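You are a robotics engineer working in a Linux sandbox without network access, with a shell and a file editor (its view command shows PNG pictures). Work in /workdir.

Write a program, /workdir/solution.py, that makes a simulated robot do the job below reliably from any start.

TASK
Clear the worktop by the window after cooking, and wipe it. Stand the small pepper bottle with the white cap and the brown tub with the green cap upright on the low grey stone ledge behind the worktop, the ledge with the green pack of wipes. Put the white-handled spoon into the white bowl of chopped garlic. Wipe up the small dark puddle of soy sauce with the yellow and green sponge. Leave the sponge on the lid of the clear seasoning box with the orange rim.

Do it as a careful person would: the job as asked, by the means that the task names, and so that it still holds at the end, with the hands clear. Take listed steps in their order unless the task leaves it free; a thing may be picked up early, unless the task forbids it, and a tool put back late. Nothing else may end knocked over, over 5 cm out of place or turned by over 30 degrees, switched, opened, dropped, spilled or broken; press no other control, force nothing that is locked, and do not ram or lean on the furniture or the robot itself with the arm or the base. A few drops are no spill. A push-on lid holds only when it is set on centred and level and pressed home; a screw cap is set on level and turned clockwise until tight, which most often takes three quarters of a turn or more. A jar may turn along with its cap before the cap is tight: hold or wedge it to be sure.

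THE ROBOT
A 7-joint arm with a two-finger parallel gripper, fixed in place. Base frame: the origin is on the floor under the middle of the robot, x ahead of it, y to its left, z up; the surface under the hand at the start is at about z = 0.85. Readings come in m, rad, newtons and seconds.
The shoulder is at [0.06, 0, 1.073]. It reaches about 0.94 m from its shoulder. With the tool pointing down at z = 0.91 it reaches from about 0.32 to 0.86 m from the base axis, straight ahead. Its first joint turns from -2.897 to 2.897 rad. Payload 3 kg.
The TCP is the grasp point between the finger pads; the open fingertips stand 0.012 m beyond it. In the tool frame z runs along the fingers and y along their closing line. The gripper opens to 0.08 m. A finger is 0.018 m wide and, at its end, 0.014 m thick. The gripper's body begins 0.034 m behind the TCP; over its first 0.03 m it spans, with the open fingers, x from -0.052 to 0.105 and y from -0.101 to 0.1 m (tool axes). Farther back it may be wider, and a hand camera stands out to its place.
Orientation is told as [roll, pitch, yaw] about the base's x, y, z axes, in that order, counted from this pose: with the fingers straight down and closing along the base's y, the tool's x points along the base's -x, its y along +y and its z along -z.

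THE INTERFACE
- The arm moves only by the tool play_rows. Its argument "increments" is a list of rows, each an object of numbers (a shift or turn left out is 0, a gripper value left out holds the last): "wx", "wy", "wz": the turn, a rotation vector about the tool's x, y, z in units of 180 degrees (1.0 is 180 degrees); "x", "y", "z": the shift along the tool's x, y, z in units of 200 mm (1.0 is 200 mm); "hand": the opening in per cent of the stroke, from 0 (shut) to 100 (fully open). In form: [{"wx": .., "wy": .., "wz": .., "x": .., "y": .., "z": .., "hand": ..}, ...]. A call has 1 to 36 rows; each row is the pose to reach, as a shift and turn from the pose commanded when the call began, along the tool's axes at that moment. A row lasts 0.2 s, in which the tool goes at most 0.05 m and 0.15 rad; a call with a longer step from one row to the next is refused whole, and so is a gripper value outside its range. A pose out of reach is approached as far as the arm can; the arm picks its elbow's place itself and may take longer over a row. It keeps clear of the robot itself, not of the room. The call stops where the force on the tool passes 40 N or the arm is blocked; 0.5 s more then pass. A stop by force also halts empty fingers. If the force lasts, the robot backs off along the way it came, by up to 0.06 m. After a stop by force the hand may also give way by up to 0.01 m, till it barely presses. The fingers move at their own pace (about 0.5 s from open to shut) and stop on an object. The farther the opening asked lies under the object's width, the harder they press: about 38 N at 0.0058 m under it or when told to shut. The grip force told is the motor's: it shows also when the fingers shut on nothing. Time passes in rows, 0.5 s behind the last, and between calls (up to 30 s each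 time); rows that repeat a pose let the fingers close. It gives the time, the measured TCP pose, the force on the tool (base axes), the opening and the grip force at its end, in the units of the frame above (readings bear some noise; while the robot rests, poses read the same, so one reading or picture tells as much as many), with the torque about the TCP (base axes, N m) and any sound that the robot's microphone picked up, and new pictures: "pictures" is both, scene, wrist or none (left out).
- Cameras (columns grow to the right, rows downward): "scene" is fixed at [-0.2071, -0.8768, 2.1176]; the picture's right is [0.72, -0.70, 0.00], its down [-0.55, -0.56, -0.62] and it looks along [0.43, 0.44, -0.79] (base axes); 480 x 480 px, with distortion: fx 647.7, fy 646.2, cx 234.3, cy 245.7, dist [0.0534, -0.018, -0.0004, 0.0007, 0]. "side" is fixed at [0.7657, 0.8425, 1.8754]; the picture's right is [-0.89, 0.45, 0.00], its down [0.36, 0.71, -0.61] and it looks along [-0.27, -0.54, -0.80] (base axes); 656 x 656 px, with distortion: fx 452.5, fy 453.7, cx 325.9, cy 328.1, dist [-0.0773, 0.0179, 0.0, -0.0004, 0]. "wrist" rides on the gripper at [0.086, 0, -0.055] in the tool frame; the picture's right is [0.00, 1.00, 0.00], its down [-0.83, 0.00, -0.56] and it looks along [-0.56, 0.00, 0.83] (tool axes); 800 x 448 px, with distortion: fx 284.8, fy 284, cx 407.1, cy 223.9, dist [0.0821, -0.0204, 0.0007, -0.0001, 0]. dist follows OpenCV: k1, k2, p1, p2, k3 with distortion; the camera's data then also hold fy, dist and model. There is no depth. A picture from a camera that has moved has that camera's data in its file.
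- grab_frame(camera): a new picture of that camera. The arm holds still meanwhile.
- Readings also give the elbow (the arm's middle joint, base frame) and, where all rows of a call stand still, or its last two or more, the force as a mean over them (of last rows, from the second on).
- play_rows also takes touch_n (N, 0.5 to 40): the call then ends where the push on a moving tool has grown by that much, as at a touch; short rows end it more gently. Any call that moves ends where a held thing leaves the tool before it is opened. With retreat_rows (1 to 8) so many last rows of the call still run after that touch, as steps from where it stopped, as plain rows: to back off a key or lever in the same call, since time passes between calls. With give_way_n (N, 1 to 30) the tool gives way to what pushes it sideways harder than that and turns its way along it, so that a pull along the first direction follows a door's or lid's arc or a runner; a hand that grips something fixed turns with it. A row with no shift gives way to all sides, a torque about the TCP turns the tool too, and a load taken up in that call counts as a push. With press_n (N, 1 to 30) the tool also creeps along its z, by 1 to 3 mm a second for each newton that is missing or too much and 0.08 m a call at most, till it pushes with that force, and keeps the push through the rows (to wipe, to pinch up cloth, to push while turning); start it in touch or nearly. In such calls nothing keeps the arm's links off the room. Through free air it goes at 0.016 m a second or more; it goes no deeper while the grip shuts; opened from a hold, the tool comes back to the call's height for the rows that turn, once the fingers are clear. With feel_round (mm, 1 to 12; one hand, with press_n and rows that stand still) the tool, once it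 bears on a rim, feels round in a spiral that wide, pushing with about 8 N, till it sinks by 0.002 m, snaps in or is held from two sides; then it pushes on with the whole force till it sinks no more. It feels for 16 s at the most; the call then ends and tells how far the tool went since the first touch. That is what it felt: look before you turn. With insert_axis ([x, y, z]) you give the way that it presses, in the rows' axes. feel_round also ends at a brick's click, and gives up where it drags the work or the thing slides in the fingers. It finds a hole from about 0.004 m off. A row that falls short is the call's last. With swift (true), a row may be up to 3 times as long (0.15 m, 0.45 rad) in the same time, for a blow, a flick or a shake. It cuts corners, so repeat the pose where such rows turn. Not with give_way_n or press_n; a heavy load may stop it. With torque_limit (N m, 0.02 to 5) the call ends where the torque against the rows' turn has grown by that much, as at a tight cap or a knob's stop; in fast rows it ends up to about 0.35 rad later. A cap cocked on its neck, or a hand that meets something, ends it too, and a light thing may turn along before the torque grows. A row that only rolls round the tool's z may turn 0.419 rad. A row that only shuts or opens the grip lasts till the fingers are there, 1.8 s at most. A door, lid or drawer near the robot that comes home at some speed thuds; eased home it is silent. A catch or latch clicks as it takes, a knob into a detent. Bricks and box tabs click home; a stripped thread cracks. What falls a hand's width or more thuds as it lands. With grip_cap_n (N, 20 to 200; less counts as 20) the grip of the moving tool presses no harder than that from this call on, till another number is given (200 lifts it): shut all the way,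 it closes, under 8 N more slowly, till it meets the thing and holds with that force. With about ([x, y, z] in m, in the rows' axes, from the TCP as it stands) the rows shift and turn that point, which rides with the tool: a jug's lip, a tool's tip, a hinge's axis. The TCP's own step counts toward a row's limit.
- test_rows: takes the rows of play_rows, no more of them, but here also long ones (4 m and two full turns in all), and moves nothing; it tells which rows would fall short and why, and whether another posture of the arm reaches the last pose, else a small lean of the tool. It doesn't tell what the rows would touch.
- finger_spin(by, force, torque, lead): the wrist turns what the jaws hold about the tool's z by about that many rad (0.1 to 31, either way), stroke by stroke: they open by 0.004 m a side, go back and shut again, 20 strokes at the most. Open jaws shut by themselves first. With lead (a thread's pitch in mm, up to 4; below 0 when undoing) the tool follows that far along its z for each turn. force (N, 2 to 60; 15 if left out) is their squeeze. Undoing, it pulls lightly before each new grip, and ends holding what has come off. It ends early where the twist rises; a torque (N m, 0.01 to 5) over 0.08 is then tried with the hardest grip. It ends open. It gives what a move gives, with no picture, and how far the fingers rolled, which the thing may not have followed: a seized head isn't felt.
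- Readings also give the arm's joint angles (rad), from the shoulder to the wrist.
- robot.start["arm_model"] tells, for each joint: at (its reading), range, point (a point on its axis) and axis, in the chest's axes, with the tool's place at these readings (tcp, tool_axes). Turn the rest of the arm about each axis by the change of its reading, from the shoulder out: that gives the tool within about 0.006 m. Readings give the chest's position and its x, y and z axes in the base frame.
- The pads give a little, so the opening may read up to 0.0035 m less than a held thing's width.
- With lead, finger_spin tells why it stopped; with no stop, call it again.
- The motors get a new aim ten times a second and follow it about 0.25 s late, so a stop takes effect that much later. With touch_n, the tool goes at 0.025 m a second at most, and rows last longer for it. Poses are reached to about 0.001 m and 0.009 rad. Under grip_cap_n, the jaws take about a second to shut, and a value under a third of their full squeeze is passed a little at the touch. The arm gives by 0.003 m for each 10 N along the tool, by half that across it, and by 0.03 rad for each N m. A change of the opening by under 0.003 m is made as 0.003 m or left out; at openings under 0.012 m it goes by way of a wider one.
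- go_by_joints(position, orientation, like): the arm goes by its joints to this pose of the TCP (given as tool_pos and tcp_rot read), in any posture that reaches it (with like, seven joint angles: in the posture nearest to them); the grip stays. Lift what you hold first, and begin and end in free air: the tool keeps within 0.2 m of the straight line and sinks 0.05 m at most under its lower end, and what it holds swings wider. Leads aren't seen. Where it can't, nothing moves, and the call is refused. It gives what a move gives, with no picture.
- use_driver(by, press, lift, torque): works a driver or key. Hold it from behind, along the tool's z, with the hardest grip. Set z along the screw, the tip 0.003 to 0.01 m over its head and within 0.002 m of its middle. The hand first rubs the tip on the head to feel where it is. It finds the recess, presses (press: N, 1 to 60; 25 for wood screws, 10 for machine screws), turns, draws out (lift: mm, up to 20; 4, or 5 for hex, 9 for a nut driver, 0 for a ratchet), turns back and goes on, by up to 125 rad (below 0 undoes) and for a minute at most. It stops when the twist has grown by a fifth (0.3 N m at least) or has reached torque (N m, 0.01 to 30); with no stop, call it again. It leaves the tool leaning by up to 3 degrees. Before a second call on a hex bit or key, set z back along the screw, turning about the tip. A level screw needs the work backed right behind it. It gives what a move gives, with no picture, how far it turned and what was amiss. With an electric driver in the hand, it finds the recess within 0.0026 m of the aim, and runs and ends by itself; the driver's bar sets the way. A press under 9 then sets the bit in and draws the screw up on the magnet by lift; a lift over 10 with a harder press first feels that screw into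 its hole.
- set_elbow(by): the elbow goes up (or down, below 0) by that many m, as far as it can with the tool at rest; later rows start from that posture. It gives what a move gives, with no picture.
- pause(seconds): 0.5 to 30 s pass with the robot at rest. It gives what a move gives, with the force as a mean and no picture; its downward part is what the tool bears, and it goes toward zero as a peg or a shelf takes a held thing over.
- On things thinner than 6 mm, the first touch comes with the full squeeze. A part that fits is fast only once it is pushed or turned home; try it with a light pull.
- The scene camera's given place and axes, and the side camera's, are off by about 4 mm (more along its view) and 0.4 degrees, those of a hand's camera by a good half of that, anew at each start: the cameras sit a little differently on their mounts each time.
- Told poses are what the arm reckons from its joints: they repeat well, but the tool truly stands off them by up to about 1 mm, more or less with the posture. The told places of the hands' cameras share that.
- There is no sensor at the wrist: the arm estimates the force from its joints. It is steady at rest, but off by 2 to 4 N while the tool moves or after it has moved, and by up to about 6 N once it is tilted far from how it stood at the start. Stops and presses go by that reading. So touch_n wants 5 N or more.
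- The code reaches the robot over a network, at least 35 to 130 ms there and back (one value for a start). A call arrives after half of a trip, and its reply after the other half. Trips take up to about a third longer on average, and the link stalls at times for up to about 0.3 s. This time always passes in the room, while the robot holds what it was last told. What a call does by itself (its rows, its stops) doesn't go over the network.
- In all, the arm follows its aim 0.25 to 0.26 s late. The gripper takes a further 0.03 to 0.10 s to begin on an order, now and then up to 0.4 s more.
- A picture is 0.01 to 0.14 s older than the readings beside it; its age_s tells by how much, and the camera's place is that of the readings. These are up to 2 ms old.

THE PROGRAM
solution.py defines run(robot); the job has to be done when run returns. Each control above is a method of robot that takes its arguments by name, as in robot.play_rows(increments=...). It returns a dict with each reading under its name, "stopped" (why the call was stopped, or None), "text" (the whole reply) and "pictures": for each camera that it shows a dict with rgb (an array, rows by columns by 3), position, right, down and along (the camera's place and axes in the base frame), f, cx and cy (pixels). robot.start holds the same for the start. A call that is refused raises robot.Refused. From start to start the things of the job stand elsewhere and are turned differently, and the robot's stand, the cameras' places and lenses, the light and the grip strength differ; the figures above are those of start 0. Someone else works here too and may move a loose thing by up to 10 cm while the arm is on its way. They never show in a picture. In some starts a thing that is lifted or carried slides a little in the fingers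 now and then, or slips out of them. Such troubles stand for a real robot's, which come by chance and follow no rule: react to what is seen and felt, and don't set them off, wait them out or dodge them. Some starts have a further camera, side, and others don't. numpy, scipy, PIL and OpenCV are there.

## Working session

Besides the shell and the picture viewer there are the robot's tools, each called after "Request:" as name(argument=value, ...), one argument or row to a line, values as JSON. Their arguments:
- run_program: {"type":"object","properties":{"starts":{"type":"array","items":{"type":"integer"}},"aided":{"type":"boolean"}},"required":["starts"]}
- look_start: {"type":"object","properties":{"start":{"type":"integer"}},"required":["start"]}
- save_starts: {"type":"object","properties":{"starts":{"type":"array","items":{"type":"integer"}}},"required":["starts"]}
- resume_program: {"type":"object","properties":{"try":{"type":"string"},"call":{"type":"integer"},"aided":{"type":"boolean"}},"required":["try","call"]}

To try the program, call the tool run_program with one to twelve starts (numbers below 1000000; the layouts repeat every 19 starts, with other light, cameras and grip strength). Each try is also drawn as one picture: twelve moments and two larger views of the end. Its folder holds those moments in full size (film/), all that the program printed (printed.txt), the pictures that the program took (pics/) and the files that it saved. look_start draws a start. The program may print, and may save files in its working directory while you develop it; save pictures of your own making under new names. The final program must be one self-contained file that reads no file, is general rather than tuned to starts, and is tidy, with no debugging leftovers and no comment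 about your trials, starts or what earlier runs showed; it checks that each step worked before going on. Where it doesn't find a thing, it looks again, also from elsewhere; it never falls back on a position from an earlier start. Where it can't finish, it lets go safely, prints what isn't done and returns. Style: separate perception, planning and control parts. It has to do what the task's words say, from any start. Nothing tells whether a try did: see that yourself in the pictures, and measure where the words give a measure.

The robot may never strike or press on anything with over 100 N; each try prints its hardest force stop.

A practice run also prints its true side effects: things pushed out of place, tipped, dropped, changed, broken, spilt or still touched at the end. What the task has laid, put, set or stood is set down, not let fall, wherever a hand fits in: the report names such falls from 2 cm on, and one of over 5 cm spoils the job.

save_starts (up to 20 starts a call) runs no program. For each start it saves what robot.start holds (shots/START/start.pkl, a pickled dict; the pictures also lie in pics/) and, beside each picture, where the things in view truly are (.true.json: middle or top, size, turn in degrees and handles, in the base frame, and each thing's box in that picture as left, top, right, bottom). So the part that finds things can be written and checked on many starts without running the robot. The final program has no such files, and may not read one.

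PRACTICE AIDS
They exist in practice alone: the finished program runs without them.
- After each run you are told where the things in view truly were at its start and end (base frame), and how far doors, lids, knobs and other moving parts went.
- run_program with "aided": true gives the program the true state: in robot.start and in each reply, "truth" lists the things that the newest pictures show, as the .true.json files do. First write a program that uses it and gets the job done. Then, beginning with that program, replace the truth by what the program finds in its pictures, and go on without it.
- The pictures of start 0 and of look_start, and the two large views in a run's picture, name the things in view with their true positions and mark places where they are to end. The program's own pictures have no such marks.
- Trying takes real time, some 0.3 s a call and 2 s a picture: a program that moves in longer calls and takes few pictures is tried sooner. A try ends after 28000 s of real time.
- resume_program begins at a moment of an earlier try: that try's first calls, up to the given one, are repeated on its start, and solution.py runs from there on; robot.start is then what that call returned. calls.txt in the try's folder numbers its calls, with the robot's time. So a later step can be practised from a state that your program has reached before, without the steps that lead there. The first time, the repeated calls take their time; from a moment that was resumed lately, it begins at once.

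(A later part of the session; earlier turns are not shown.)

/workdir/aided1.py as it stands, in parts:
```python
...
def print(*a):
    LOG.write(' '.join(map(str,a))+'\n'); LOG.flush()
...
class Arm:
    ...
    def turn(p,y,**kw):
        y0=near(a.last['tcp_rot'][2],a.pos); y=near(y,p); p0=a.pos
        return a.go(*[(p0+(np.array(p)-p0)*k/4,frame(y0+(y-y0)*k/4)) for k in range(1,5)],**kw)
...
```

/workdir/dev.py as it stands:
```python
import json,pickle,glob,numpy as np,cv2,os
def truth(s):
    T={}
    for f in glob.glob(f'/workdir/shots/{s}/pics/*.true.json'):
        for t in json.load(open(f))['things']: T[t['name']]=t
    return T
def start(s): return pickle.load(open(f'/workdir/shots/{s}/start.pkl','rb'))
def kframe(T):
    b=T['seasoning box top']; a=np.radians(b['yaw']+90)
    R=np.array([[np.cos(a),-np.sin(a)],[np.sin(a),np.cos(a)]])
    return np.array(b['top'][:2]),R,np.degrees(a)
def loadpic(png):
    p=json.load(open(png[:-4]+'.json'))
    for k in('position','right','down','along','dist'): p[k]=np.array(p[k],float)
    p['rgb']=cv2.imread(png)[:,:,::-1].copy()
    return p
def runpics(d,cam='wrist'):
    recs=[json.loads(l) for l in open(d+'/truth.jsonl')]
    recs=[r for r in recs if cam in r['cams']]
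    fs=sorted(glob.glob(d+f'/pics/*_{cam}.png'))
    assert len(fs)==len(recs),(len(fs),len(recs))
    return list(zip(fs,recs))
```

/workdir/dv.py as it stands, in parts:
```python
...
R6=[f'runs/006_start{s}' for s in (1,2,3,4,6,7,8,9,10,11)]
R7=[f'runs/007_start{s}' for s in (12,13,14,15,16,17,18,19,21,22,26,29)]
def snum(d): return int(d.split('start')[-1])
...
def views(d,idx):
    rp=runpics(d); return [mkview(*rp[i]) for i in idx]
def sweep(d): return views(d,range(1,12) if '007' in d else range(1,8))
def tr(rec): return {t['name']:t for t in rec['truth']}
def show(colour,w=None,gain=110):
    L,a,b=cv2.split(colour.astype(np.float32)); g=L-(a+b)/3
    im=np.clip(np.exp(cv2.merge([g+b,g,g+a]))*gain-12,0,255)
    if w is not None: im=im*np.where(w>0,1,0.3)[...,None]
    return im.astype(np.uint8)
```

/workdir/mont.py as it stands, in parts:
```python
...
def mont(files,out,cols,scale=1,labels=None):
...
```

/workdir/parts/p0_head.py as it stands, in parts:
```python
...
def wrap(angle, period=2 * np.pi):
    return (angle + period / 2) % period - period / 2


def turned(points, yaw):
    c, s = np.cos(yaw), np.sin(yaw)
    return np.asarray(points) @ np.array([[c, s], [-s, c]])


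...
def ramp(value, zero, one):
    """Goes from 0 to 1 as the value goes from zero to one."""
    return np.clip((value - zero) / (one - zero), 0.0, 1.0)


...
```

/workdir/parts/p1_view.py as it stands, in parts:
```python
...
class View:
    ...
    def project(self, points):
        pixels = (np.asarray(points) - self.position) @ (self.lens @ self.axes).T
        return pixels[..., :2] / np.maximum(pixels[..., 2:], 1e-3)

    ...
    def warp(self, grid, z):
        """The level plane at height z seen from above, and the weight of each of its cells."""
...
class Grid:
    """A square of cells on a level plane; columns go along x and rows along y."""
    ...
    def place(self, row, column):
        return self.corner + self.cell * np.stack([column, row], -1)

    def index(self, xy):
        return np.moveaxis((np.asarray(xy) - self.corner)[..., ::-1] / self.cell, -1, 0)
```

View /workdir/v/a.png

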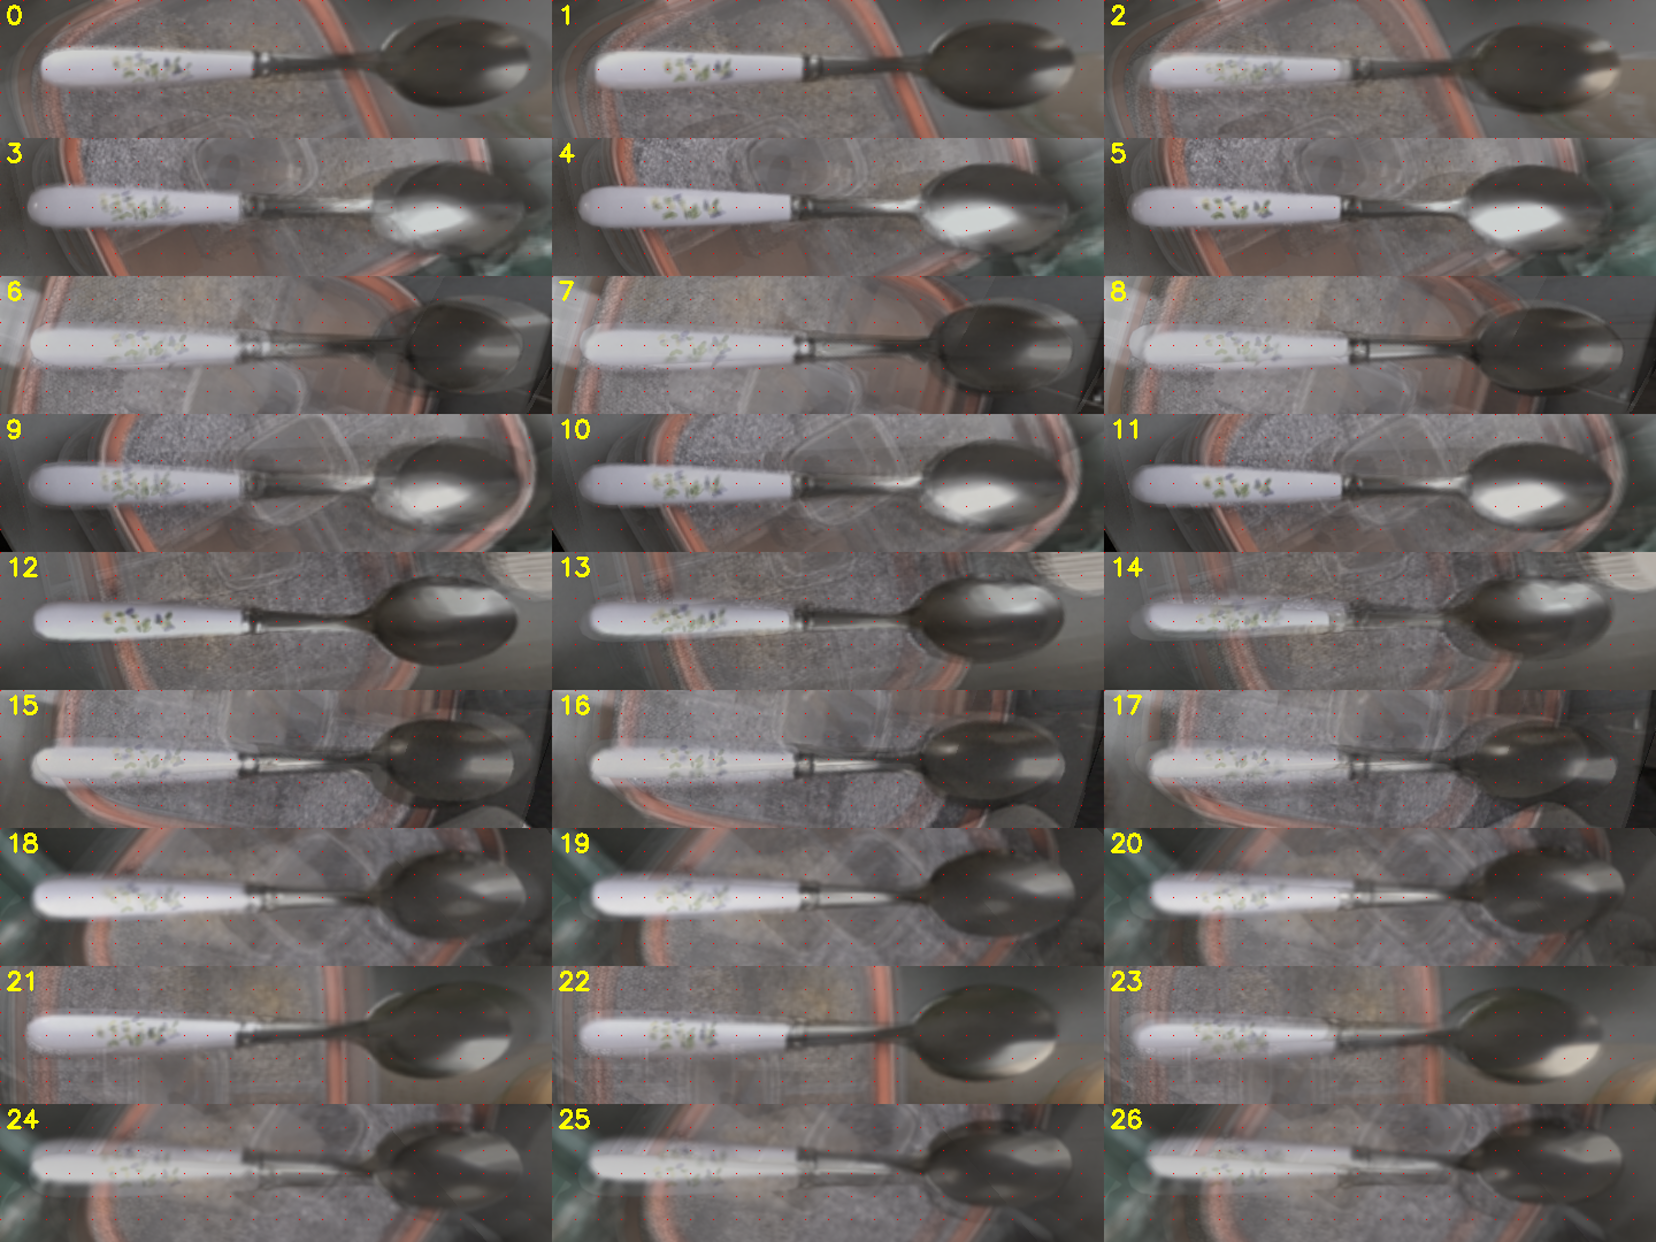

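```bash
cd /workdir && cat > parts/p2_match.py <<'EOF'

def white(light, red, blue):
    return ramp(light, -0.15, 0.2) * ramp(np.hypot(red, blue), 0.22, 0.12)


def cream(light, red, blue):
    return white(light, red, blue) * ramp(blue - red, 0.14, 0.06)


def olive(light, red, blue):
    return ramp(red, 0.0, -0.05) * ramp(red, -0.3, -0.2) * ramp(blue - red, 0.02, -0.05)


def green(light, red, blue):
    return ramp(red, -0.1, -0.22) * ramp(blue, -0.05, -0.15)


def teal(light, red, blue):
    return ramp(red, -0.04, -0.12) * ramp(blue, -0.16, -0.1)


def orange(light, red, blue):
    return ramp(red, 0.06, 0.22) * ramp(red, 0.8, 0.6) * ramp(blue, -0.28, -0.18)


def not_orange(light, red, blue):
    return 1 - orange(light, red, blue)


def garlic(light, red, blue):
    return 0.5 + 1.5 * ramp(blue, -0.1, -0.2) * ramp(light, -0.4, -0.1)


def outline(length, width, corner=None, count=160):
    """Points evenly spread round a rectangle with rounded corners; without a corner, round a circle."""
    corner = width / 2 if corner is None else corner
    angles = (np.arange(64) + 0.5) * np.pi / 32
    rays = np.stack([np.cos(angles), np.sin(angles)], -1)
    points = np.sign(rays) * [length / 2 - corner, width / 2 - corner] + corner * rays
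    points = np.vstack([points, points[:1]])
    way = np.r_[0, np.cumsum(np.linalg.norm(np.diff(points, axis=0), axis=1))]
    steps = np.linspace(0, way[-1], count, endpoint=False)
    return np.stack([np.interp(steps, way, axis) for axis in points.T], -1)


def filled(border):
    return np.concatenate([border * np.sqrt(share) for share in np.linspace(0.05, 0.8, 8)])


@dataclass(frozen=True, eq=False)
class Shape:
    """How the top of a thing looks from above."""
    name: str
    height: float       # of the top over what the thing stands on
    border: np.ndarray  # where its edge runs
    colours: tuple      # pairs of a colour test and the points that should pass it
    period: float       # the turn after which it looks the same; 0 for round things
    least_score: float


PEPPER = Shape("pepper bottle", 0.109, outline(0.039, 0.039), ((cream, filled(outline(0.039, 0.039))),), 0, 0.3)
TUB = Shape("tub", 0.093, outline(0.047, 0.047), ((olive, filled(outline(0.047, 0.047))),), 0, 0.25)
BOWL = Shape("bowl", 0.068, outline(0.157, 0.157),
             ((white, outline(0.146, 0.146)), (garlic, filled(outline(0.13, 0.13)))), 0, 0.25)
SPONGE = Shape("sponge", 0.032, outline(0.09, 0.06, 0.008), ((green, filled(outline(0.09, 0.06, 0.008))),), np.pi, 0.3)
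BOX = Shape("seasoning box", 0.08, outline(0.171, 0.137, 0.042),
            ((orange, outline(0.164, 0.13, 0.04)), (not_orange, outline(0.19, 0.156, 0.05))), np.pi, 0.1)
WIPES = Shape("pack of wipes", 0.055, outline(0.21, 0.105, 0.01), ((teal, outline(0.19, 0.085, 0.01)),), np.pi, 0.08)


@dataclass(frozen=True)
class Sighting:
    xy: np.ndarray
    yaw: float
    top: float
    score: float


def edge_field(colour, cell):
    """The direction of edges as a doubled angle, of length 1 where they are clear and 0 where there are none."""
    smooth = cv2.GaussianBlur(colour, (0, 0), max(0.7, 0.0007 / cell))
    dx, dy = (cv2.Sobel(smooth, -1, *order, scale=1 / (8 * max(cell, 0.0007))) for order in ((1, 0), (0, 1)))
    gains = np.float32([[1, 2, 2]])
    xx, yy, xy = (cv2.transform(product, gains) for product in (dx * dx, dy * dy, dx * dy))
    strength = xx + yy + 12.0 ** 2
    return [(xx - yy) / strength, 2 * xy / strength]


def evidence(views, grid, z, tests):
    """The edges and the outcome of each colour test on a level plane, averaged over the views."""
    total = np.zeros((2 + len(tests), *grid.size[::-1]), np.float32)
    weights = np.full(grid.size[::-1], 0.1, np.float32)
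    for view in views:
        colour, weight = view.warp(grid, z)
        x, y, width, height = cv2.boundingRect((weight > 0).astype(np.uint8))
        if min(width, height) > 2:
            part = np.s_[y:y + height, x:x + width]
            channels = cv2.split(colour[part])
            for layer, field in zip(total, edge_field(colour[part], grid.cell) + [test(*channels) for test in tests]):
                layer[part] += field * weight[part]
            weights += weight
    return total / weights


def mean_at(field, offsets, cell, factors=1.0):
    """For every cell, the mean of the field at these offsets from it."""
    cells = np.round(offsets / cell).astype(int)
    half = np.abs(cells).max()
    kernel = np.zeros((2 * half + 1, 2 * half + 1), np.float32)
    np.add.at(kernel, (cells[:, 1] + half, cells[:, 0] + half), factors / len(cells))
    return cv2.filter2D(field, -1, kernel, borderType=cv2.BORDER_CONSTANT)


def score_map(fields, shape, cell, yaw):
    border = turned(shape.border, yaw)
    along = np.roll(border, 1, 0) - np.roll(border, -1, 0)
    normal = 2 * np.arctan2(along[:, 0], -along[:, 1])
    score = np.maximum(mean_at(fields[0], border, cell, np.cos(normal))
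                       + mean_at(fields[1], border, cell, np.sin(normal)), 0)
    for field, (_, points) in zip(fields[2:], shape.colours):
        score *= np.clip(mean_at(field, turned(points, yaw), cell), 0, 1)
    return score


def best_matches(views, shape, z, centre, reach, cell, yaws, count=1):
    """The places within reach of the centre where the shape fits best, each with its best turn."""
    grid = Grid(centre, reach + np.linalg.norm(shape.border, axis=1).max() + 0.015, cell)
    fields = evidence(views, grid, z, [test for test, _ in shape.colours])
    scores = np.array([score_map(fields, shape, cell, yaw) for yaw in yaws])
    best = scores.max(axis=0)
    rows, columns = np.nonzero((best == ndimage.maximum_filter(best, 7)) & (best > 0.005))
    places = grid.place(rows, columns)
    order = [i for i in np.argsort(-best[rows, columns]) if np.linalg.norm(places[i] - centre) <= reach]
    return [Sighting(places[i], yaws[scores[:, rows[i], columns[i]].argmax()], z, float(best[rows[i], columns[i]]))
            for i in order[:count]]


def find(views, shape, centre, reach, level=WORKTOP):
    """The thing of this shape that stands on the given level within reach of the centre, or None."""
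    z = level + shape.height
    size = np.ptp(shape.border, axis=0).min()
    yaws = np.arange(0, shape.period, np.pi / 18) if shape.period else np.zeros(1)
    spread = np.radians(np.arange(-7.5, 8, 1.5)) if shape.period else np.zeros(1)
    found = [fine for rough in best_matches(views, shape, z, centre, reach, min(0.003, size / 20), yaws, 3)
             for fine in best_matches(views, shape, z, rough.xy, 0.008, 0.0008, rough.yaw + spread)]
    return max((s for s in found if s.score >= shape.least_score), key=lambda s: s.score, default=None)

EOF
cat > t4.py <<'EOF'
from dv import *
from multiprocessing import Pool
cv2.setNumThreads(1)
N={'pepper bottle':'white pepper bottle','tub':'chicken powder tub','bowl':'white bowl','sponge':'sponge'}
def one(d):
    T=truth(snum(d)); o,R,a=kframe(T); vs=sweep(d); out=[d[-7:]]
    for sh in (PEPPER,TUB,BOWL,SPONGE,BOX,WIPES):
        t0=time.time()
        c=np.array(T[N[sh.name]]['centre'][:2]) if sh.name in N else o if sh is BOX else o+R@[0.184,0.141]
        z=(0.885 if sh is WIPES else WORKTOP)+sh.height
        size=np.ptp(sh.border,axis=0).min()
        yaws=np.arange(0,sh.period,np.pi/18) if sh.period else np.zeros(1)
        spread = np.radians(np.arange(-7.5, 8, 1.5)) if sh.period else np.zeros(1)
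        rough=best_matches(vs,sh,z,np.array([0.3,0.1]),0.75,min(0.003,size/20),yaws,4)
        F=[f for r in rough for f in best_matches(vs,sh,z,r.xy,0.008,0.0008,r.yaw+spread)]
        good=[f for f in F if np.linalg.norm(f.xy-c)<0.02]; bad=[f for f in F if np.linalg.norm(f.xy-c)>=0.03]
        g=max(good,key=lambda f:f.score,default=None)
        out.append('%s %.2f/%.2f e%.0f'%(sh.name[:3],g.score if g else 0,max([b.score for b in bad],default=0),1000*np.linalg.norm(g.xy-c) if g else -1)+(' y%.0f'%np.degrees(wrap(g.yaw-np.radians(a),np.pi)) if g and sh in(BOX,WIPES) else '')+' %.0fs'%(time.time()-t0))
    return ' | '.join(out)
with Pool(2) as p:
    for l in p.imap(one,R6+R7): print(l)
EOF
time python t4.py
```

```text
_start1 | pep 0.79/0.36 e4 0s | tub 0.85/0.02 e7 0s | bow 0.86/0.11 e6 0s | spo 0.73/0.03 e6 1s | sea 0.79/0.06 e6 y0 2s | pac 0.56/0.25 e13 y0 1s
_start2 | pep 0.95/0.33 e1 0s | tub 0.89/0.02 e0 0s | bow 0.88/0.10 e1 0s | spo 0.75/0.01 e3 1s | sea 0.67/0.07 e1 y1 2s | pac 0.58/0.09 e10 y0 1s
_start3 | pep 0.89/0.30 e6 0s | tub 0.89/0.02 e5 0s | bow 0.70/0.09 e6 0s | spo 0.77/0.02 e7 1s | sea 0.84/0.10 e7 y0 2s | pac 0.53/0.08 e11 y0 2s
_start4 | pep 0.92/0.33 e3 0s | tub 0.88/0.03 e2 0s | bow 0.82/0.09 e2 0s | spo 0.76/0.02 e2 1s | sea 0.76/0.06 e1 y-1 2s | pac 0.58/0.19 e12 y-0 2s
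_start6 | pep 0.92/0.33 e1 0s | tub 0.89/0.03 e1 0s | bow 0.81/0.09 e0 0s | spo 0.00/0.02 e-1 1s | sea 0.67/0.06 e1 y0 2s | pac 0.58/0.18 e10 y0 2s
_start7 | pep 0.95/0.30 e2 0s | tub 0.86/0.03 e3 0s | bow 0.81/0.08 e1 0s | spo 0.67/0.02 e4 1s | sea 0.66/0.05 e0 y-0 2s | pac 0.55/0.14 e14 y-0 2s
_start8 | pep 0.83/0.27 e3 0s | tub 0.86/0.04 e3 0s | bow 0.75/0.09 e1 0s | spo 0.80/0.03 e2 1s | sea 0.71/0.08 e4 y0 2s | pac 0.47/0.10 e14 y0 2s
_start9 | pep 0.79/0.25 e2 0s | tub 0.84/0.03 e3 0s | bow 0.78/0.11 e2 0s | spo 0.74/0.03 e5 1s | sea 0.74/0.06 e1 y-1 2s | pac 0.51/0.15 e15 y-0 2s
start10 | pep 0.92/0.33 e0 0s | tub 0.84/0.02 e1 0s | bow 0.54/0.08 e1 0s | spo 0.37/0.01 e17 1s | sea 0.83/0.07 e1 y0 2s | pac 0.47/0.23 e8 y0 2s
start11 | pep 0.93/0.32 e3 0s | tub 0.87/0.03 e2 0s | bow 0.80/0.09 e2 0s | spo 0.67/0.02 e3 1s | sea 0.77/0.05 e3 y-1 2s | pac 0.54/0.10 e11 y-0 2s
start12 | pep 0.86/0.31 e2 0s | tub 0.86/0.05 e1 0s | bow 0.76/0.10 e2 0s | spo 0.82/0.04 e4 1s | sea 0.74/0.06 e2 y0 2s | pac 0.45/0.12 e12 y0 2s
start13 | pep 0.56/0.32 e2 0s | tub 0.75/0.05 e3 0s | bow 0.70/0.12 e4 0s | spo 0.74/0.03 e5 1s | sea 0.42/0.06 e2 y0 2s | pac 0.36/0.12 e12 y-1 2s
start14 | pep 0.56/0.34 e3 0s | tub 0.83/0.04 e1 0s | bow 0.79/0.13 e1 0s | spo 0.74/0.02 e1 1s | sea 0.48/0.09 e2 y0 2s | pac 0.43/0.13 e6 y-1 2s
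start15 | pep 0.51/0.32 e2 0s | tub 0.75/0.06 e3 0s | bow 0.70/0.13 e4 0s | spo 0.74/0.02 e5 1s | sea 0.53/0.06 e3 y0 2s | pac 0.42/0.12 e10 y0 2s
start16 | pep 0.76/0.28 e4 0s | tub 0.74/0.01 e3 0s | bow 0.82/0.08 e4 0s | spo 0.81/0.02 e7 1s | sea 0.63/0.11 e2 y0 2s | pac 0.48/0.13 e18 y0 2s
start17 | pep 0.76/0.28 e2 0s | tub 0.84/0.06 e4 0s | bow 0.55/0.09 e5 0s | spo 0.71/0.03 e4 1s | sea 0.55/0.06 e3 y-0 2s | pac 0.35/0.11 e16 y0 2s
start18 | pep 0.80/0.35 e2 0s | tub 0.72/0.02 e1 0s | bow 0.83/0.09 e2 0s | spo 0.77/0.02 e3 1s | sea 0.60/0.08 e2 y0 2s | pac 0.50/0.14 e10 y0 2s
start19 | pep 0.77/0.30 e4 0s | tub 0.77/0.08 e4 0s | bow 0.67/0.09 e5 0s | spo 0.00/0.02 e-1 1s | sea 0.77/0.10 e4 y0 2s | pac 0.50/0.15 e16 y0 2s
start21 | pep 0.77/0.35 e4 0s | tub 0.71/0.02 e4 0s | bow 0.89/0.10 e5 0s | spo 0.85/0.02 e7 1s | sea 0.56/0.09 e4 y1 2s | pac 0.49/0.10 e13 y0 2s
start22 | pep 0.63/0.25 e4 0s | tub 0.66/0.01 e4 0s | bow 0.55/0.10 e3 0s | spo 0.69/0.03 e6 1s | sea 0.70/0.09 e4 y0 2s | pac 0.45/0.08 e10 y0 2s
start26 | pep 0.81/0.31 e3 0s | tub 0.88/0.05 e1 0s | bow 0.79/0.09 e1 0s | spo 0.75/0.03 e3 1s | sea 0.55/0.00 e3 y0 2s | pac 0.41/0.16 e5 y0 2s
start29 | pep 0.85/0.38 e2 0s | tub 0.86/0.04 e1 0s | bow 0.80/0.13 e1 0s | spo 0.78/0.02 e3 1s | sea 0.82/0.06 e2 y0 2s | pac 0.48/0.12 e12 y0 2s
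real	0m58.757s
user	1m54.754s
sys	0m0.606s
```

```bash
cd /workdir && cat > t5.py <<'EOF'
from dv import *
ims=[]
for d in ['runs/006_start6','runs/006_start10','runs/007_start19']:
    T=truth(snum(d)); vs=sweep(d); print(d,T.get('sponge'))
    for v in (vs[-3:] if '006' in d else vs[1:4]):
        im=show(v.colour); q=v.project(np.r_[T['sponge']['centre'][:2],0.882]); cv2.circle(im,tuple(int(x) for x in q),6,(0,0,255),2); ims.append(im)
for d in ['runs/007_start13','runs/007_start14','runs/007_start15']:
    T=truth(snum(d)); vs=sweep(d); o,R,a=kframe(T)
    g=Grid(T['white pepper bottle']['centre'],0.11,0.0005); W=[v.warp(g,0.959) for v in vs]; w=sum(x[1] for x in W)
    ims.append(show(sum(x[0]*x[1][...,None] for x in W)/(w[...,None]+1e-6)))
    for r in best_matches(vs,PEPPER,0.959,np.array([0.3,0.1]),0.75,0.002,np.zeros(1),4): print(d,np.round((r.xy-o)@R,3),r.score)
mont(ims,'v/a.png',3,0.65)
EOF
time python t5.py
```

```text
runs/006_start6 {'name': 'sponge', 'centre': [0.346, -0.679, 0.866], 'corners': [[0.4, -0.682, 0.867], [0.328, -0.628, 0.879], [0.292, -0.676, 0.879], [0.364, -0.73, 0.853]], 'top_z': 0.882, 'box': [316, 399, 373, 446]}
runs/006_start10 {'name': 'sponge', 'centre': [0.267, -0.456, 0.866], 'corners': [[0.316, -0.433, 0.853], [0.227, -0.42, 0.867], [0.218, -0.479, 0.853], [0.307, -0.492, 0.853]], 'top_z': 0.882, 'box': [250, 63, 273, 81]}
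runs/007_start19 {'name': 'sponge', 'centre': [0.377, -0.697, 0.866], 'corners': [[0.421, -0.728, 0.853], [0.389, -0.644, 0.853], [0.333, -0.666, 0.853], [0.365, -0.75, 0.867]], 'top_z': 0.882, 'box': [391, 199, 418, 225]}
runs/007_start13 [-0.009 -0.114] 0.6328948140144348
runs/007_start13 [0.145 0.122] 0.33062437176704407
runs/007_start13 [0.144 0.155] 0.2851773798465729
runs/007_start13 [-0.071 -0.04 ] 0.22971242666244507
runs/007_start14 [ 0.007 -0.107] 0.6526967287063599
runs/007_start14 [0.15  0.154] 0.33101099729537964
runs/007_start14 [0.151 0.122] 0.31267547607421875
runs/007_start14 [0.215 0.154] 0.23081403970718384
runs/007_start15 [-0.031 -0.13 ] 0.5633133053779602
runs/007_start15 [0.147 0.124] 0.3383181393146515
runs/007_start15 [0.146 0.157] 0.2851254940032959
runs/007_start15 [0.211 0.157] 0.22031532227993011
real	0m2.657s
user	0m3.056s
sys	0m0.264s
```

View /workdir/v/a.png

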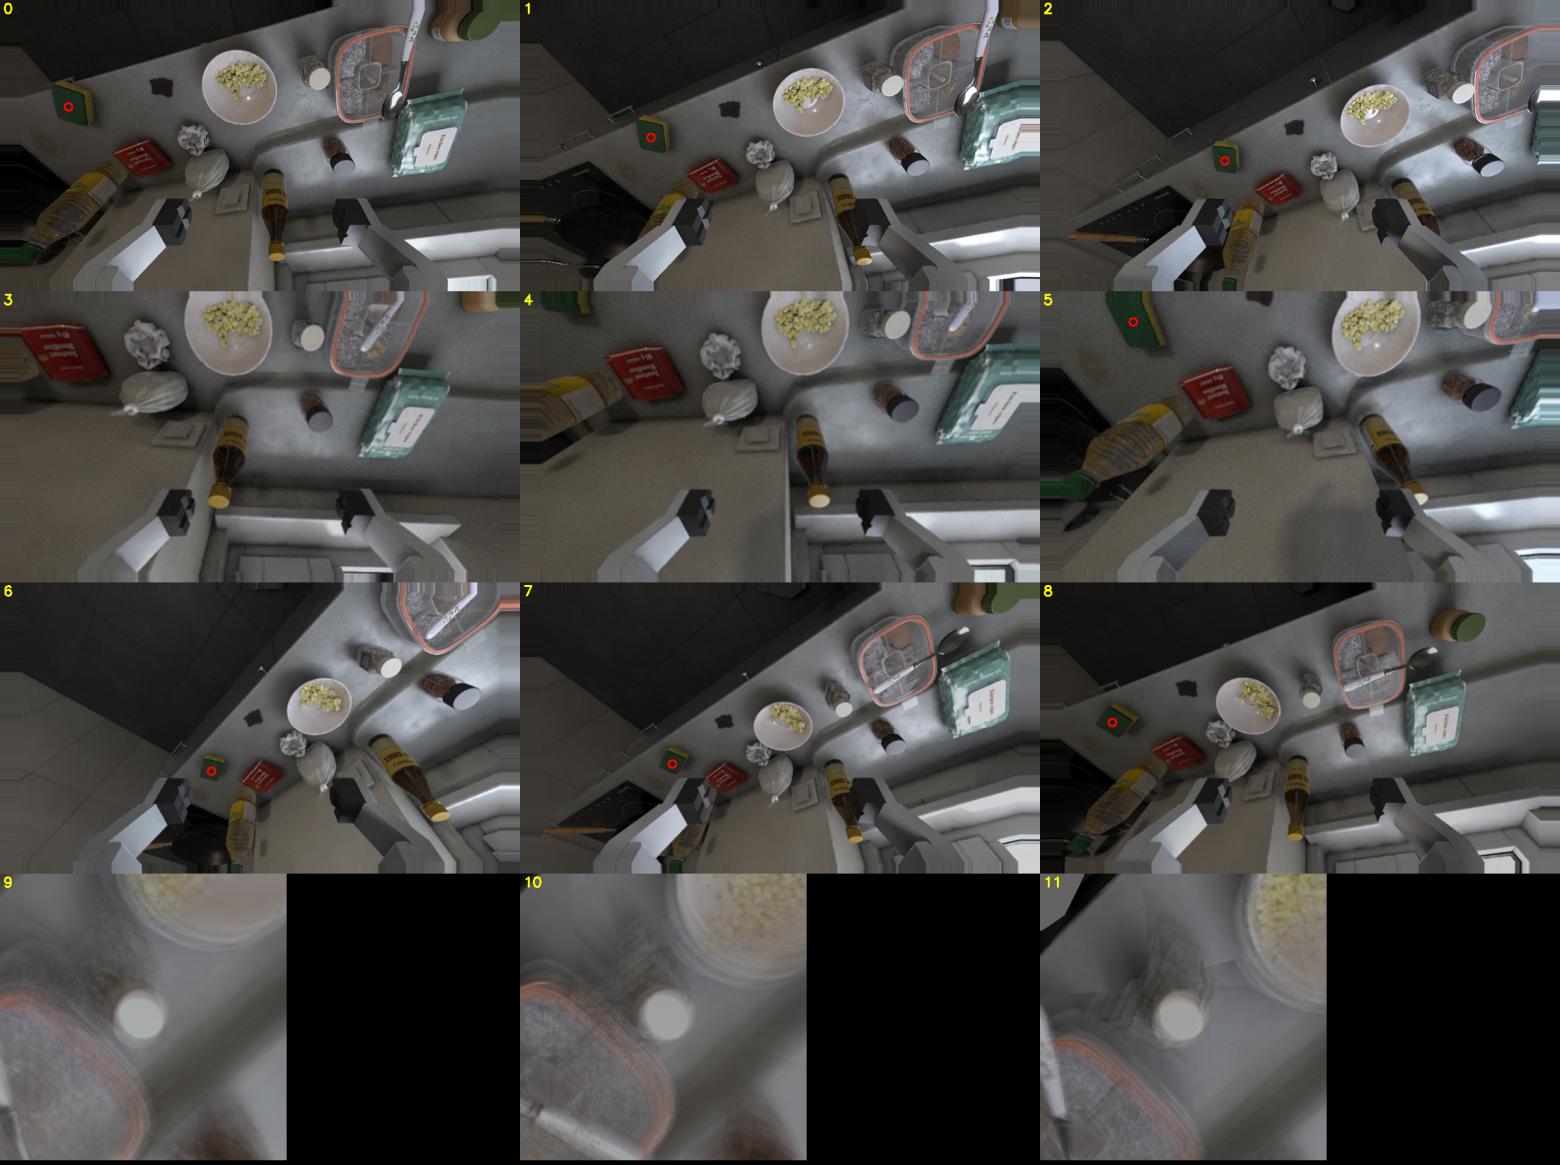

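```bash
cd /workdir && python - <<'EOF'
s=open('parts/p2_match.py').read()
old=s[s.index("def score_map"):s.index("def best_matches")]
new='''def score_map(fields, shape, cell, yaw, arcs):
    """How well the shape fits at every cell; each of so many arcs of its border has to show as an edge."""
    border = turned(shape.border, yaw)
    along = np.roll(border, 1, 0) - np.roll(border, -1, 0)
    normal = 2 * np.arctan2(along[:, 0], -along[:, 1])
    score = 1.0
    for points, angles in zip(np.array_split(border, arcs), np.array_split(normal, arcs)):
        edge = mean_at(fields[0], points, cell, np.cos(angles)) + mean_at(fields[1], points, cell, np.sin(angles))
        score = score * np.maximum(edge, 0.02) ** (1 / arcs)
    for field, (_, points) in zip(fields[2:], shape.colours):
        score *= np.clip(mean_at(field, turned(points, yaw), cell), 0, 1)
    return score


'''
s=s.replace(old,new)
s=s.replace("def best_matches(views, shape, z, centre, reach, cell, yaws, count=1):","def best_matches(views, shape, z, centre, reach, cell, yaws, count=1, arcs=1):")
s=s.replace("score_map(fields, shape, cell, yaw) for yaw","score_map(fields, shape, cell, yaw, arcs) for yaw")
s=s.replace("0.008, 0.0008, rough.yaw + spread)]","0.008, 0.001, rough.yaw + spread, arcs=5)]")
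s=s.replace("max(0.7, 0.0007 / cell)","max(0.7, 0.001 / cell)").replace("1 / (8 * max(cell, 0.0007))","1 / (8 * cell)")
open('parts/p2_match.py','w').write(s)
EOF
cat > t4.py <<'EOF'
from dv import *
from multiprocessing import Pool
cv2.setNumThreads(1)
N={'pepper bottle':'white pepper bottle','tub':'chicken powder tub','bowl':'white bowl','sponge':'sponge'}
def test(vs,sh,c,centre,reach,level=WORKTOP):
    z=level+sh.height
    size=np.ptp(sh.border,axis=0).min()
    yaws=np.arange(0,sh.period,np.pi/18) if sh.period else np.zeros(1)
    spread = np.radians(np.arange(-7.5, 8, 1.5)) if sh.period else np.zeros(1)
    rough=best_matches(vs,sh,z,centre,reach,min(0.003,size/20),yaws,4)
    F=[f for r in rough for f in best_matches(vs,sh,z,r.xy,0.008,0.001,r.yaw+spread,arcs=5)]
    good=[f for f in F if np.linalg.norm(f.xy-c)<0.02]; bad=[f for f in F if np.linalg.norm(f.xy-c)>=0.03]
    g=max(good,key=lambda f:f.score,default=None)
    return '%s %.2f/%.2f e%.0f'%(sh.name[:3],g.score if g else 0,max([b.score for b in bad],default=0),1000*np.linalg.norm(g.xy-c) if g else -1)
def one(d):
    T=truth(snum(d)); o,R,a=kframe(T); vs=sweep(d); out=[d[-7:]]
    C=lambda sh: np.array(T[N[sh.name]]['centre'][:2]) if sh.name in N else o if sh is BOX else o+R@[0.184,0.141]
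    for sh in (PEPPER,TUB,BOWL,SPONGE,BOX,WIPES):
        out.append(test(vs,sh,C(sh),np.array([0.1,0.]),0.85,0.885 if sh is WIPES else WORKTOP))
    out.append('\n     ')
    if '007' in d:
        for sh,k in ((PEPPER,12),(TUB,16),(BOWL,24),(SPONGE,28),(BOX,20)):
            out.append(test(views(d,[k,k+1,k+2]),sh,C(sh),C(sh),0.15)+' '+test(views(d,[k+3]),sh,C(sh),C(sh),0.15)[4:])
    else:
        for sh,k,k2 in ((PEPPER,8,12),(TUB,13,17)):
            v=views(d,[k2]); c=np.array(tr(v[0].rec).get(N[sh.name],{'centre':[0,0]})['centre'][:2])
            out.append(test(views(d,[k]),sh,C(sh),C(sh),0.15)+' ledge '+test(v,sh,c,c,0.15,0.885)[4:])
    return ' | '.join(out)
with Pool(2) as p:
    for l in p.imap(one,R6+R7): print(l)
EOF
time python t4.py
```

```text
_start1 | pep 0.84/0.20 e5 | tub 0.86/0.02 e6 | bow 0.87/0.11 e5 | spo 0.78/0.02 e7 | sea 0.79/0.05 e6 | pac 0.55/0.10 e12 | 
      | pep 0.77/0.13 e4 ledge 0.79/0.20 e4 | tub 0.69/0.01 e5 ledge 0.69/0.00 e5
_start2 | pep 0.95/0.19 e0 | tub 0.87/0.02 e1 | bow 0.89/0.10 e2 | spo 0.82/0.01 e2 | sea 0.65/0.07 e1 | pac 0.56/0.22 e10 | 
      | pep 0.78/0.18 e1 ledge 0.76/0.20 e1 | tub 0.70/0.02 e1 ledge 0.68/0.00 e1
_start3 | pep 0.91/0.17 e5 | tub 0.89/0.03 e5 | bow 0.72/0.09 e6 | spo 0.81/0.02 e6 | sea 0.83/0.10 e7 | pac 0.53/0.19 e9 | 
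      | pep 0.78/0.22 e5 ledge 0.75/0.23 e6 | tub 0.69/0.02 e6 ledge 0.63/0.00 e6
_start4 | pep 0.93/0.21 e3 | tub 0.87/0.02 e2 | bow 0.83/0.09 e1 | spo 0.80/0.01 e2 | sea 0.74/0.06 e4 | pac 0.58/0.13 e12 | 
      | pep 0.78/0.20 e3 ledge 0.76/0.22 e3 | tub 0.68/0.05 e2 ledge 0.64/0.01 e3
_start6 | pep 0.92/0.19 e1 | tub 0.89/0.02 e1 | bow 0.82/0.09 e0 | spo 0.77/0.02 e2 | sea 0.66/0.05 e0 | pac 0.56/0.11 e10 | 
      | pep 0.77/0.17 e2 ledge 0.00/0.00 e-1 | tub 0.71/0.04 e3 ledge 0.67/0.00 e2
_start7 | pep 0.95/0.21 e2 | tub 0.85/0.02 e3 | bow 0.82/0.08 e2 | spo 0.71/0.02 e4 | sea 0.66/0.05 e1 | pac 0.56/0.18 e14 | 
      | pep 0.76/0.24 e3 ledge 0.75/0.21 e2 | tub 0.66/0.03 e2 ledge 0.61/0.00 e3
_start8 | pep 0.84/0.18 e3 | tub 0.85/0.03 e3 | bow 0.76/0.07 e1 | spo 0.81/0.02 e2 | sea 0.70/0.07 e3 | pac 0.47/0.07 e13 | 
      | pep 0.78/0.15 e4 ledge 0.72/0.22 e3 | tub 0.67/0.01 e2 ledge 0.66/0.00 e2
_start9 | pep 0.83/0.17 e2 | tub 0.85/0.03 e2 | bow 0.81/0.11 e1 | spo 0.79/0.02 e5 | sea 0.73/0.04 e1 | pac 0.52/0.09 e15 | 
      | pep 0.77/0.21 e2 ledge 0.70/0.22 e1 | tub 0.64/0.04 e2 ledge 0.59/0.00 e3
start10 | pep 0.93/0.22 e0 | tub 0.85/0.02 e2 | bow 0.46/0.08 e1 | spo 0.24/0.01 e2 | sea 0.83/0.07 e1 | pac 0.47/0.08 e8 | 
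      | pep 0.75/0.19 e0 ledge 0.75/0.21 e1 | tub 0.68/0.03 e1 ledge 0.64/0.01 e1
start11 | pep 0.94/0.21 e3 | tub 0.86/0.03 e2 | bow 0.82/0.09 e2 | spo 0.72/0.02 e3 | sea 0.76/0.06 e3 | pac 0.54/0.09 e11 | 
      | pep 0.79/0.14 e2 ledge 0.79/0.22 e2 | tub 0.67/0.04 e1 ledge 0.63/0.01 e3
start12 | pep 0.88/0.20 e2 | tub 0.86/0.04 e1 | bow 0.77/0.09 e2 | spo 0.85/0.02 e4 | sea 0.73/0.06 e2 | pac 0.44/0.10 e11 | 
      | pep 0.91/0.16 e2 0.51/0.13 e1 | tub 0.88/0.04 e2 0.72/0.02 e1 | bow 0.81/0.04 e3 0.28/0.01 e2 | spo 0.88/0.00 e1 0.74/0.04 e1 | sea 0.30/0.03 e3 0.34/0.01 e3
start13 | pep 0.59/0.20 e2 | tub 0.77/0.04 e3 | bow 0.72/0.09 e4 | spo 0.77/0.03 e5 | sea 0.40/0.05 e3 | pac 0.35/0.11 e13 | 
      | pep 0.90/0.13 e3 0.68/0.18 e2 | tub 0.87/0.03 e4 0.72/0.00 e1 | bow 0.83/0.06 e3 0.18/0.01 e4 | spo 0.79/0.00 e4 0.33/0.09 e5 | sea 0.56/0.04 e3 0.13/0.02 e6
start14 | pep 0.58/0.20 e3 | tub 0.83/0.03 e1 | bow 0.80/0.13 e1 | spo 0.75/0.02 e2 | sea 0.48/0.06 e2 | pac 0.42/0.10 e7 | 
      | pep 0.89/0.22 e1 0.52/0.16 e3 | tub 0.87/0.03 e2 0.71/0.02 e3 | bow 0.82/0.03 e2 0.18/0.01 e2 | spo 0.73/0.02 e3 0.35/0.03 e4 | sea 0.59/0.03 e3 0.22/0.01 e2
start15 | pep 0.53/0.20 e1 | tub 0.78/0.05 e4 | bow 0.72/0.10 e3 | spo 0.76/0.01 e4 | sea 0.53/0.05 e3 | pac 0.41/0.10 e10 | 
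      | pep 0.91/0.17 e3 0.53/0.17 e2 | tub 0.88/0.04 e3 0.74/0.02 e1 | bow 0.83/0.02 e3 0.14/0.01 e5 | spo 0.76/0.01 e5 0.33/0.02 e9 | sea 0.68/0.05 e2 0.08/0.02 e5
start16 | pep 0.79/0.17 e4 | tub 0.74/0.05 e4 | bow 0.84/0.05 e4 | spo 0.84/0.02 e7 | sea 0.62/0.10 e3 | pac 0.47/0.08 e18 | 
      | pep 0.88/0.12 e2 0.42/0.14 e3 | tub 0.87/0.04 e2 0.70/0.02 e4 | bow 0.85/0.05 e3 0.11/0.01 e7 | spo 0.87/0.00 e2 0.75/0.00 e4 | sea 0.26/0.04 e2 0.25/0.02 e5
start17 | pep 0.80/0.19 e2 | tub 0.83/0.05 e3 | bow 0.56/0.07 e4 | spo 0.74/0.03 e4 | sea 0.51/0.04 e3 | pac 0.36/0.15 e16 | 
      | pep 0.89/0.12 e2 0.55/0.16 e2 | tub 0.86/0.03 e2 0.69/0.03 e2 | bow 0.83/0.03 e2 0.11/0.01 e3 | spo 0.84/0.02 e3 0.73/0.04 e4 | sea 0.59/0.04 e4 0.20/0.01 e1
start18 | pep 0.81/0.20 e2 | tub 0.73/0.08 e1 | bow 0.83/0.08 e2 | spo 0.80/0.02 e4 | sea 0.58/0.08 e2 | pac 0.48/0.09 e14 | 
      | pep 0.90/0.15 e2 0.51/0.17 e0 | tub 0.87/0.05 e3 0.73/0.02 e1 | bow 0.89/0.03 e2 0.22/0.01 e1 | spo 0.86/0.00 e4 0.54/0.00 e1 | sea 0.60/0.04 e2 0.13/0.03 e3
start19 | pep 0.80/0.21 e4 | tub 0.78/0.07 e4 | bow 0.70/0.07 e4 | spo 0.70/0.02 e5 | sea 0.76/0.09 e4 | pac 0.49/0.10 e16 | 
      | pep 0.90/0.15 e4 0.55/0.23 e3 | tub 0.86/0.04 e5 0.71/0.01 e3 | bow 0.89/0.12 e4 0.17/0.03 e4 | spo 0.88/0.07 e4 0.79/0.06 e4 | sea 0.67/0.04 e4 0.34/0.02 e3
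start21 | pep 0.80/0.21 e5 | tub 0.71/0.07 e4 | bow 0.89/0.10 e5 | spo 0.87/0.02 e6 | sea 0.54/0.07 e4 | pac 0.48/0.08 e13 | 
      | pep 0.91/0.11 e4 0.46/0.16 e2 | tub 0.86/0.01 e5 0.74/0.01 e4 | bow 0.89/0.03 e5 0.25/0.01 e4 | spo 0.88/0.00 e6 0.61/0.03 e5 | sea 0.57/0.05 e5 0.13/0.03 e6
start22 | pep 0.65/0.16 e4 | tub 0.67/0.06 e4 | bow 0.56/0.09 e4 | spo 0.71/0.03 e6 | sea 0.71/0.08 e5 | pac 0.44/0.06 e11 | 
      | pep 0.90/0.16 e3 0.41/0.24 e2 | tub 0.87/0.01 e3 0.75/0.01 e3 | bow 0.90/0.03 e4 0.18/0.01 e2 | spo 0.87/0.01 e3 0.67/0.03 e1 | sea 0.18/0.04 e5 0.27/0.03 e4
start26 | pep 0.83/0.18 e3 | tub 0.87/0.04 e1 | bow 0.79/0.07 e1 | spo 0.77/0.03 e4 | sea 0.54/0.06 e3 | pac 0.40/0.10 e5 | 
      | pep 0.92/0.14 e1 0.50/0.18 e4 | tub 0.87/0.01 e1 0.74/0.00 e4 | bow 0.85/0.04 e2 0.21/0.01 e3 | spo 0.83/0.03 e2 0.35/0.02 e4 | sea 0.60/0.00 e4 0.11/0.00 e4
start29 | pep 0.85/0.26 e1 | tub 0.87/0.02 e1 | bow 0.83/0.12 e1 | spo 0.82/0.02 e3 | sea 0.81/0.05 e1 | pac 0.45/0.09 e11 | 
      | pep 0.91/0.19 e2 0.58/0.18 e0 | tub 0.88/0.01 e2 0.73/0.01 e1 | bow 0.83/0.02 e1 0.24/0.01 e1 | spo 0.84/0.00 e3 0.47/0.01 e3 | sea 0.80/0.05 e2 0.24/0.01 e0
real	2m1.903s
user	3m58.401s
sys	0m1.293s
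```

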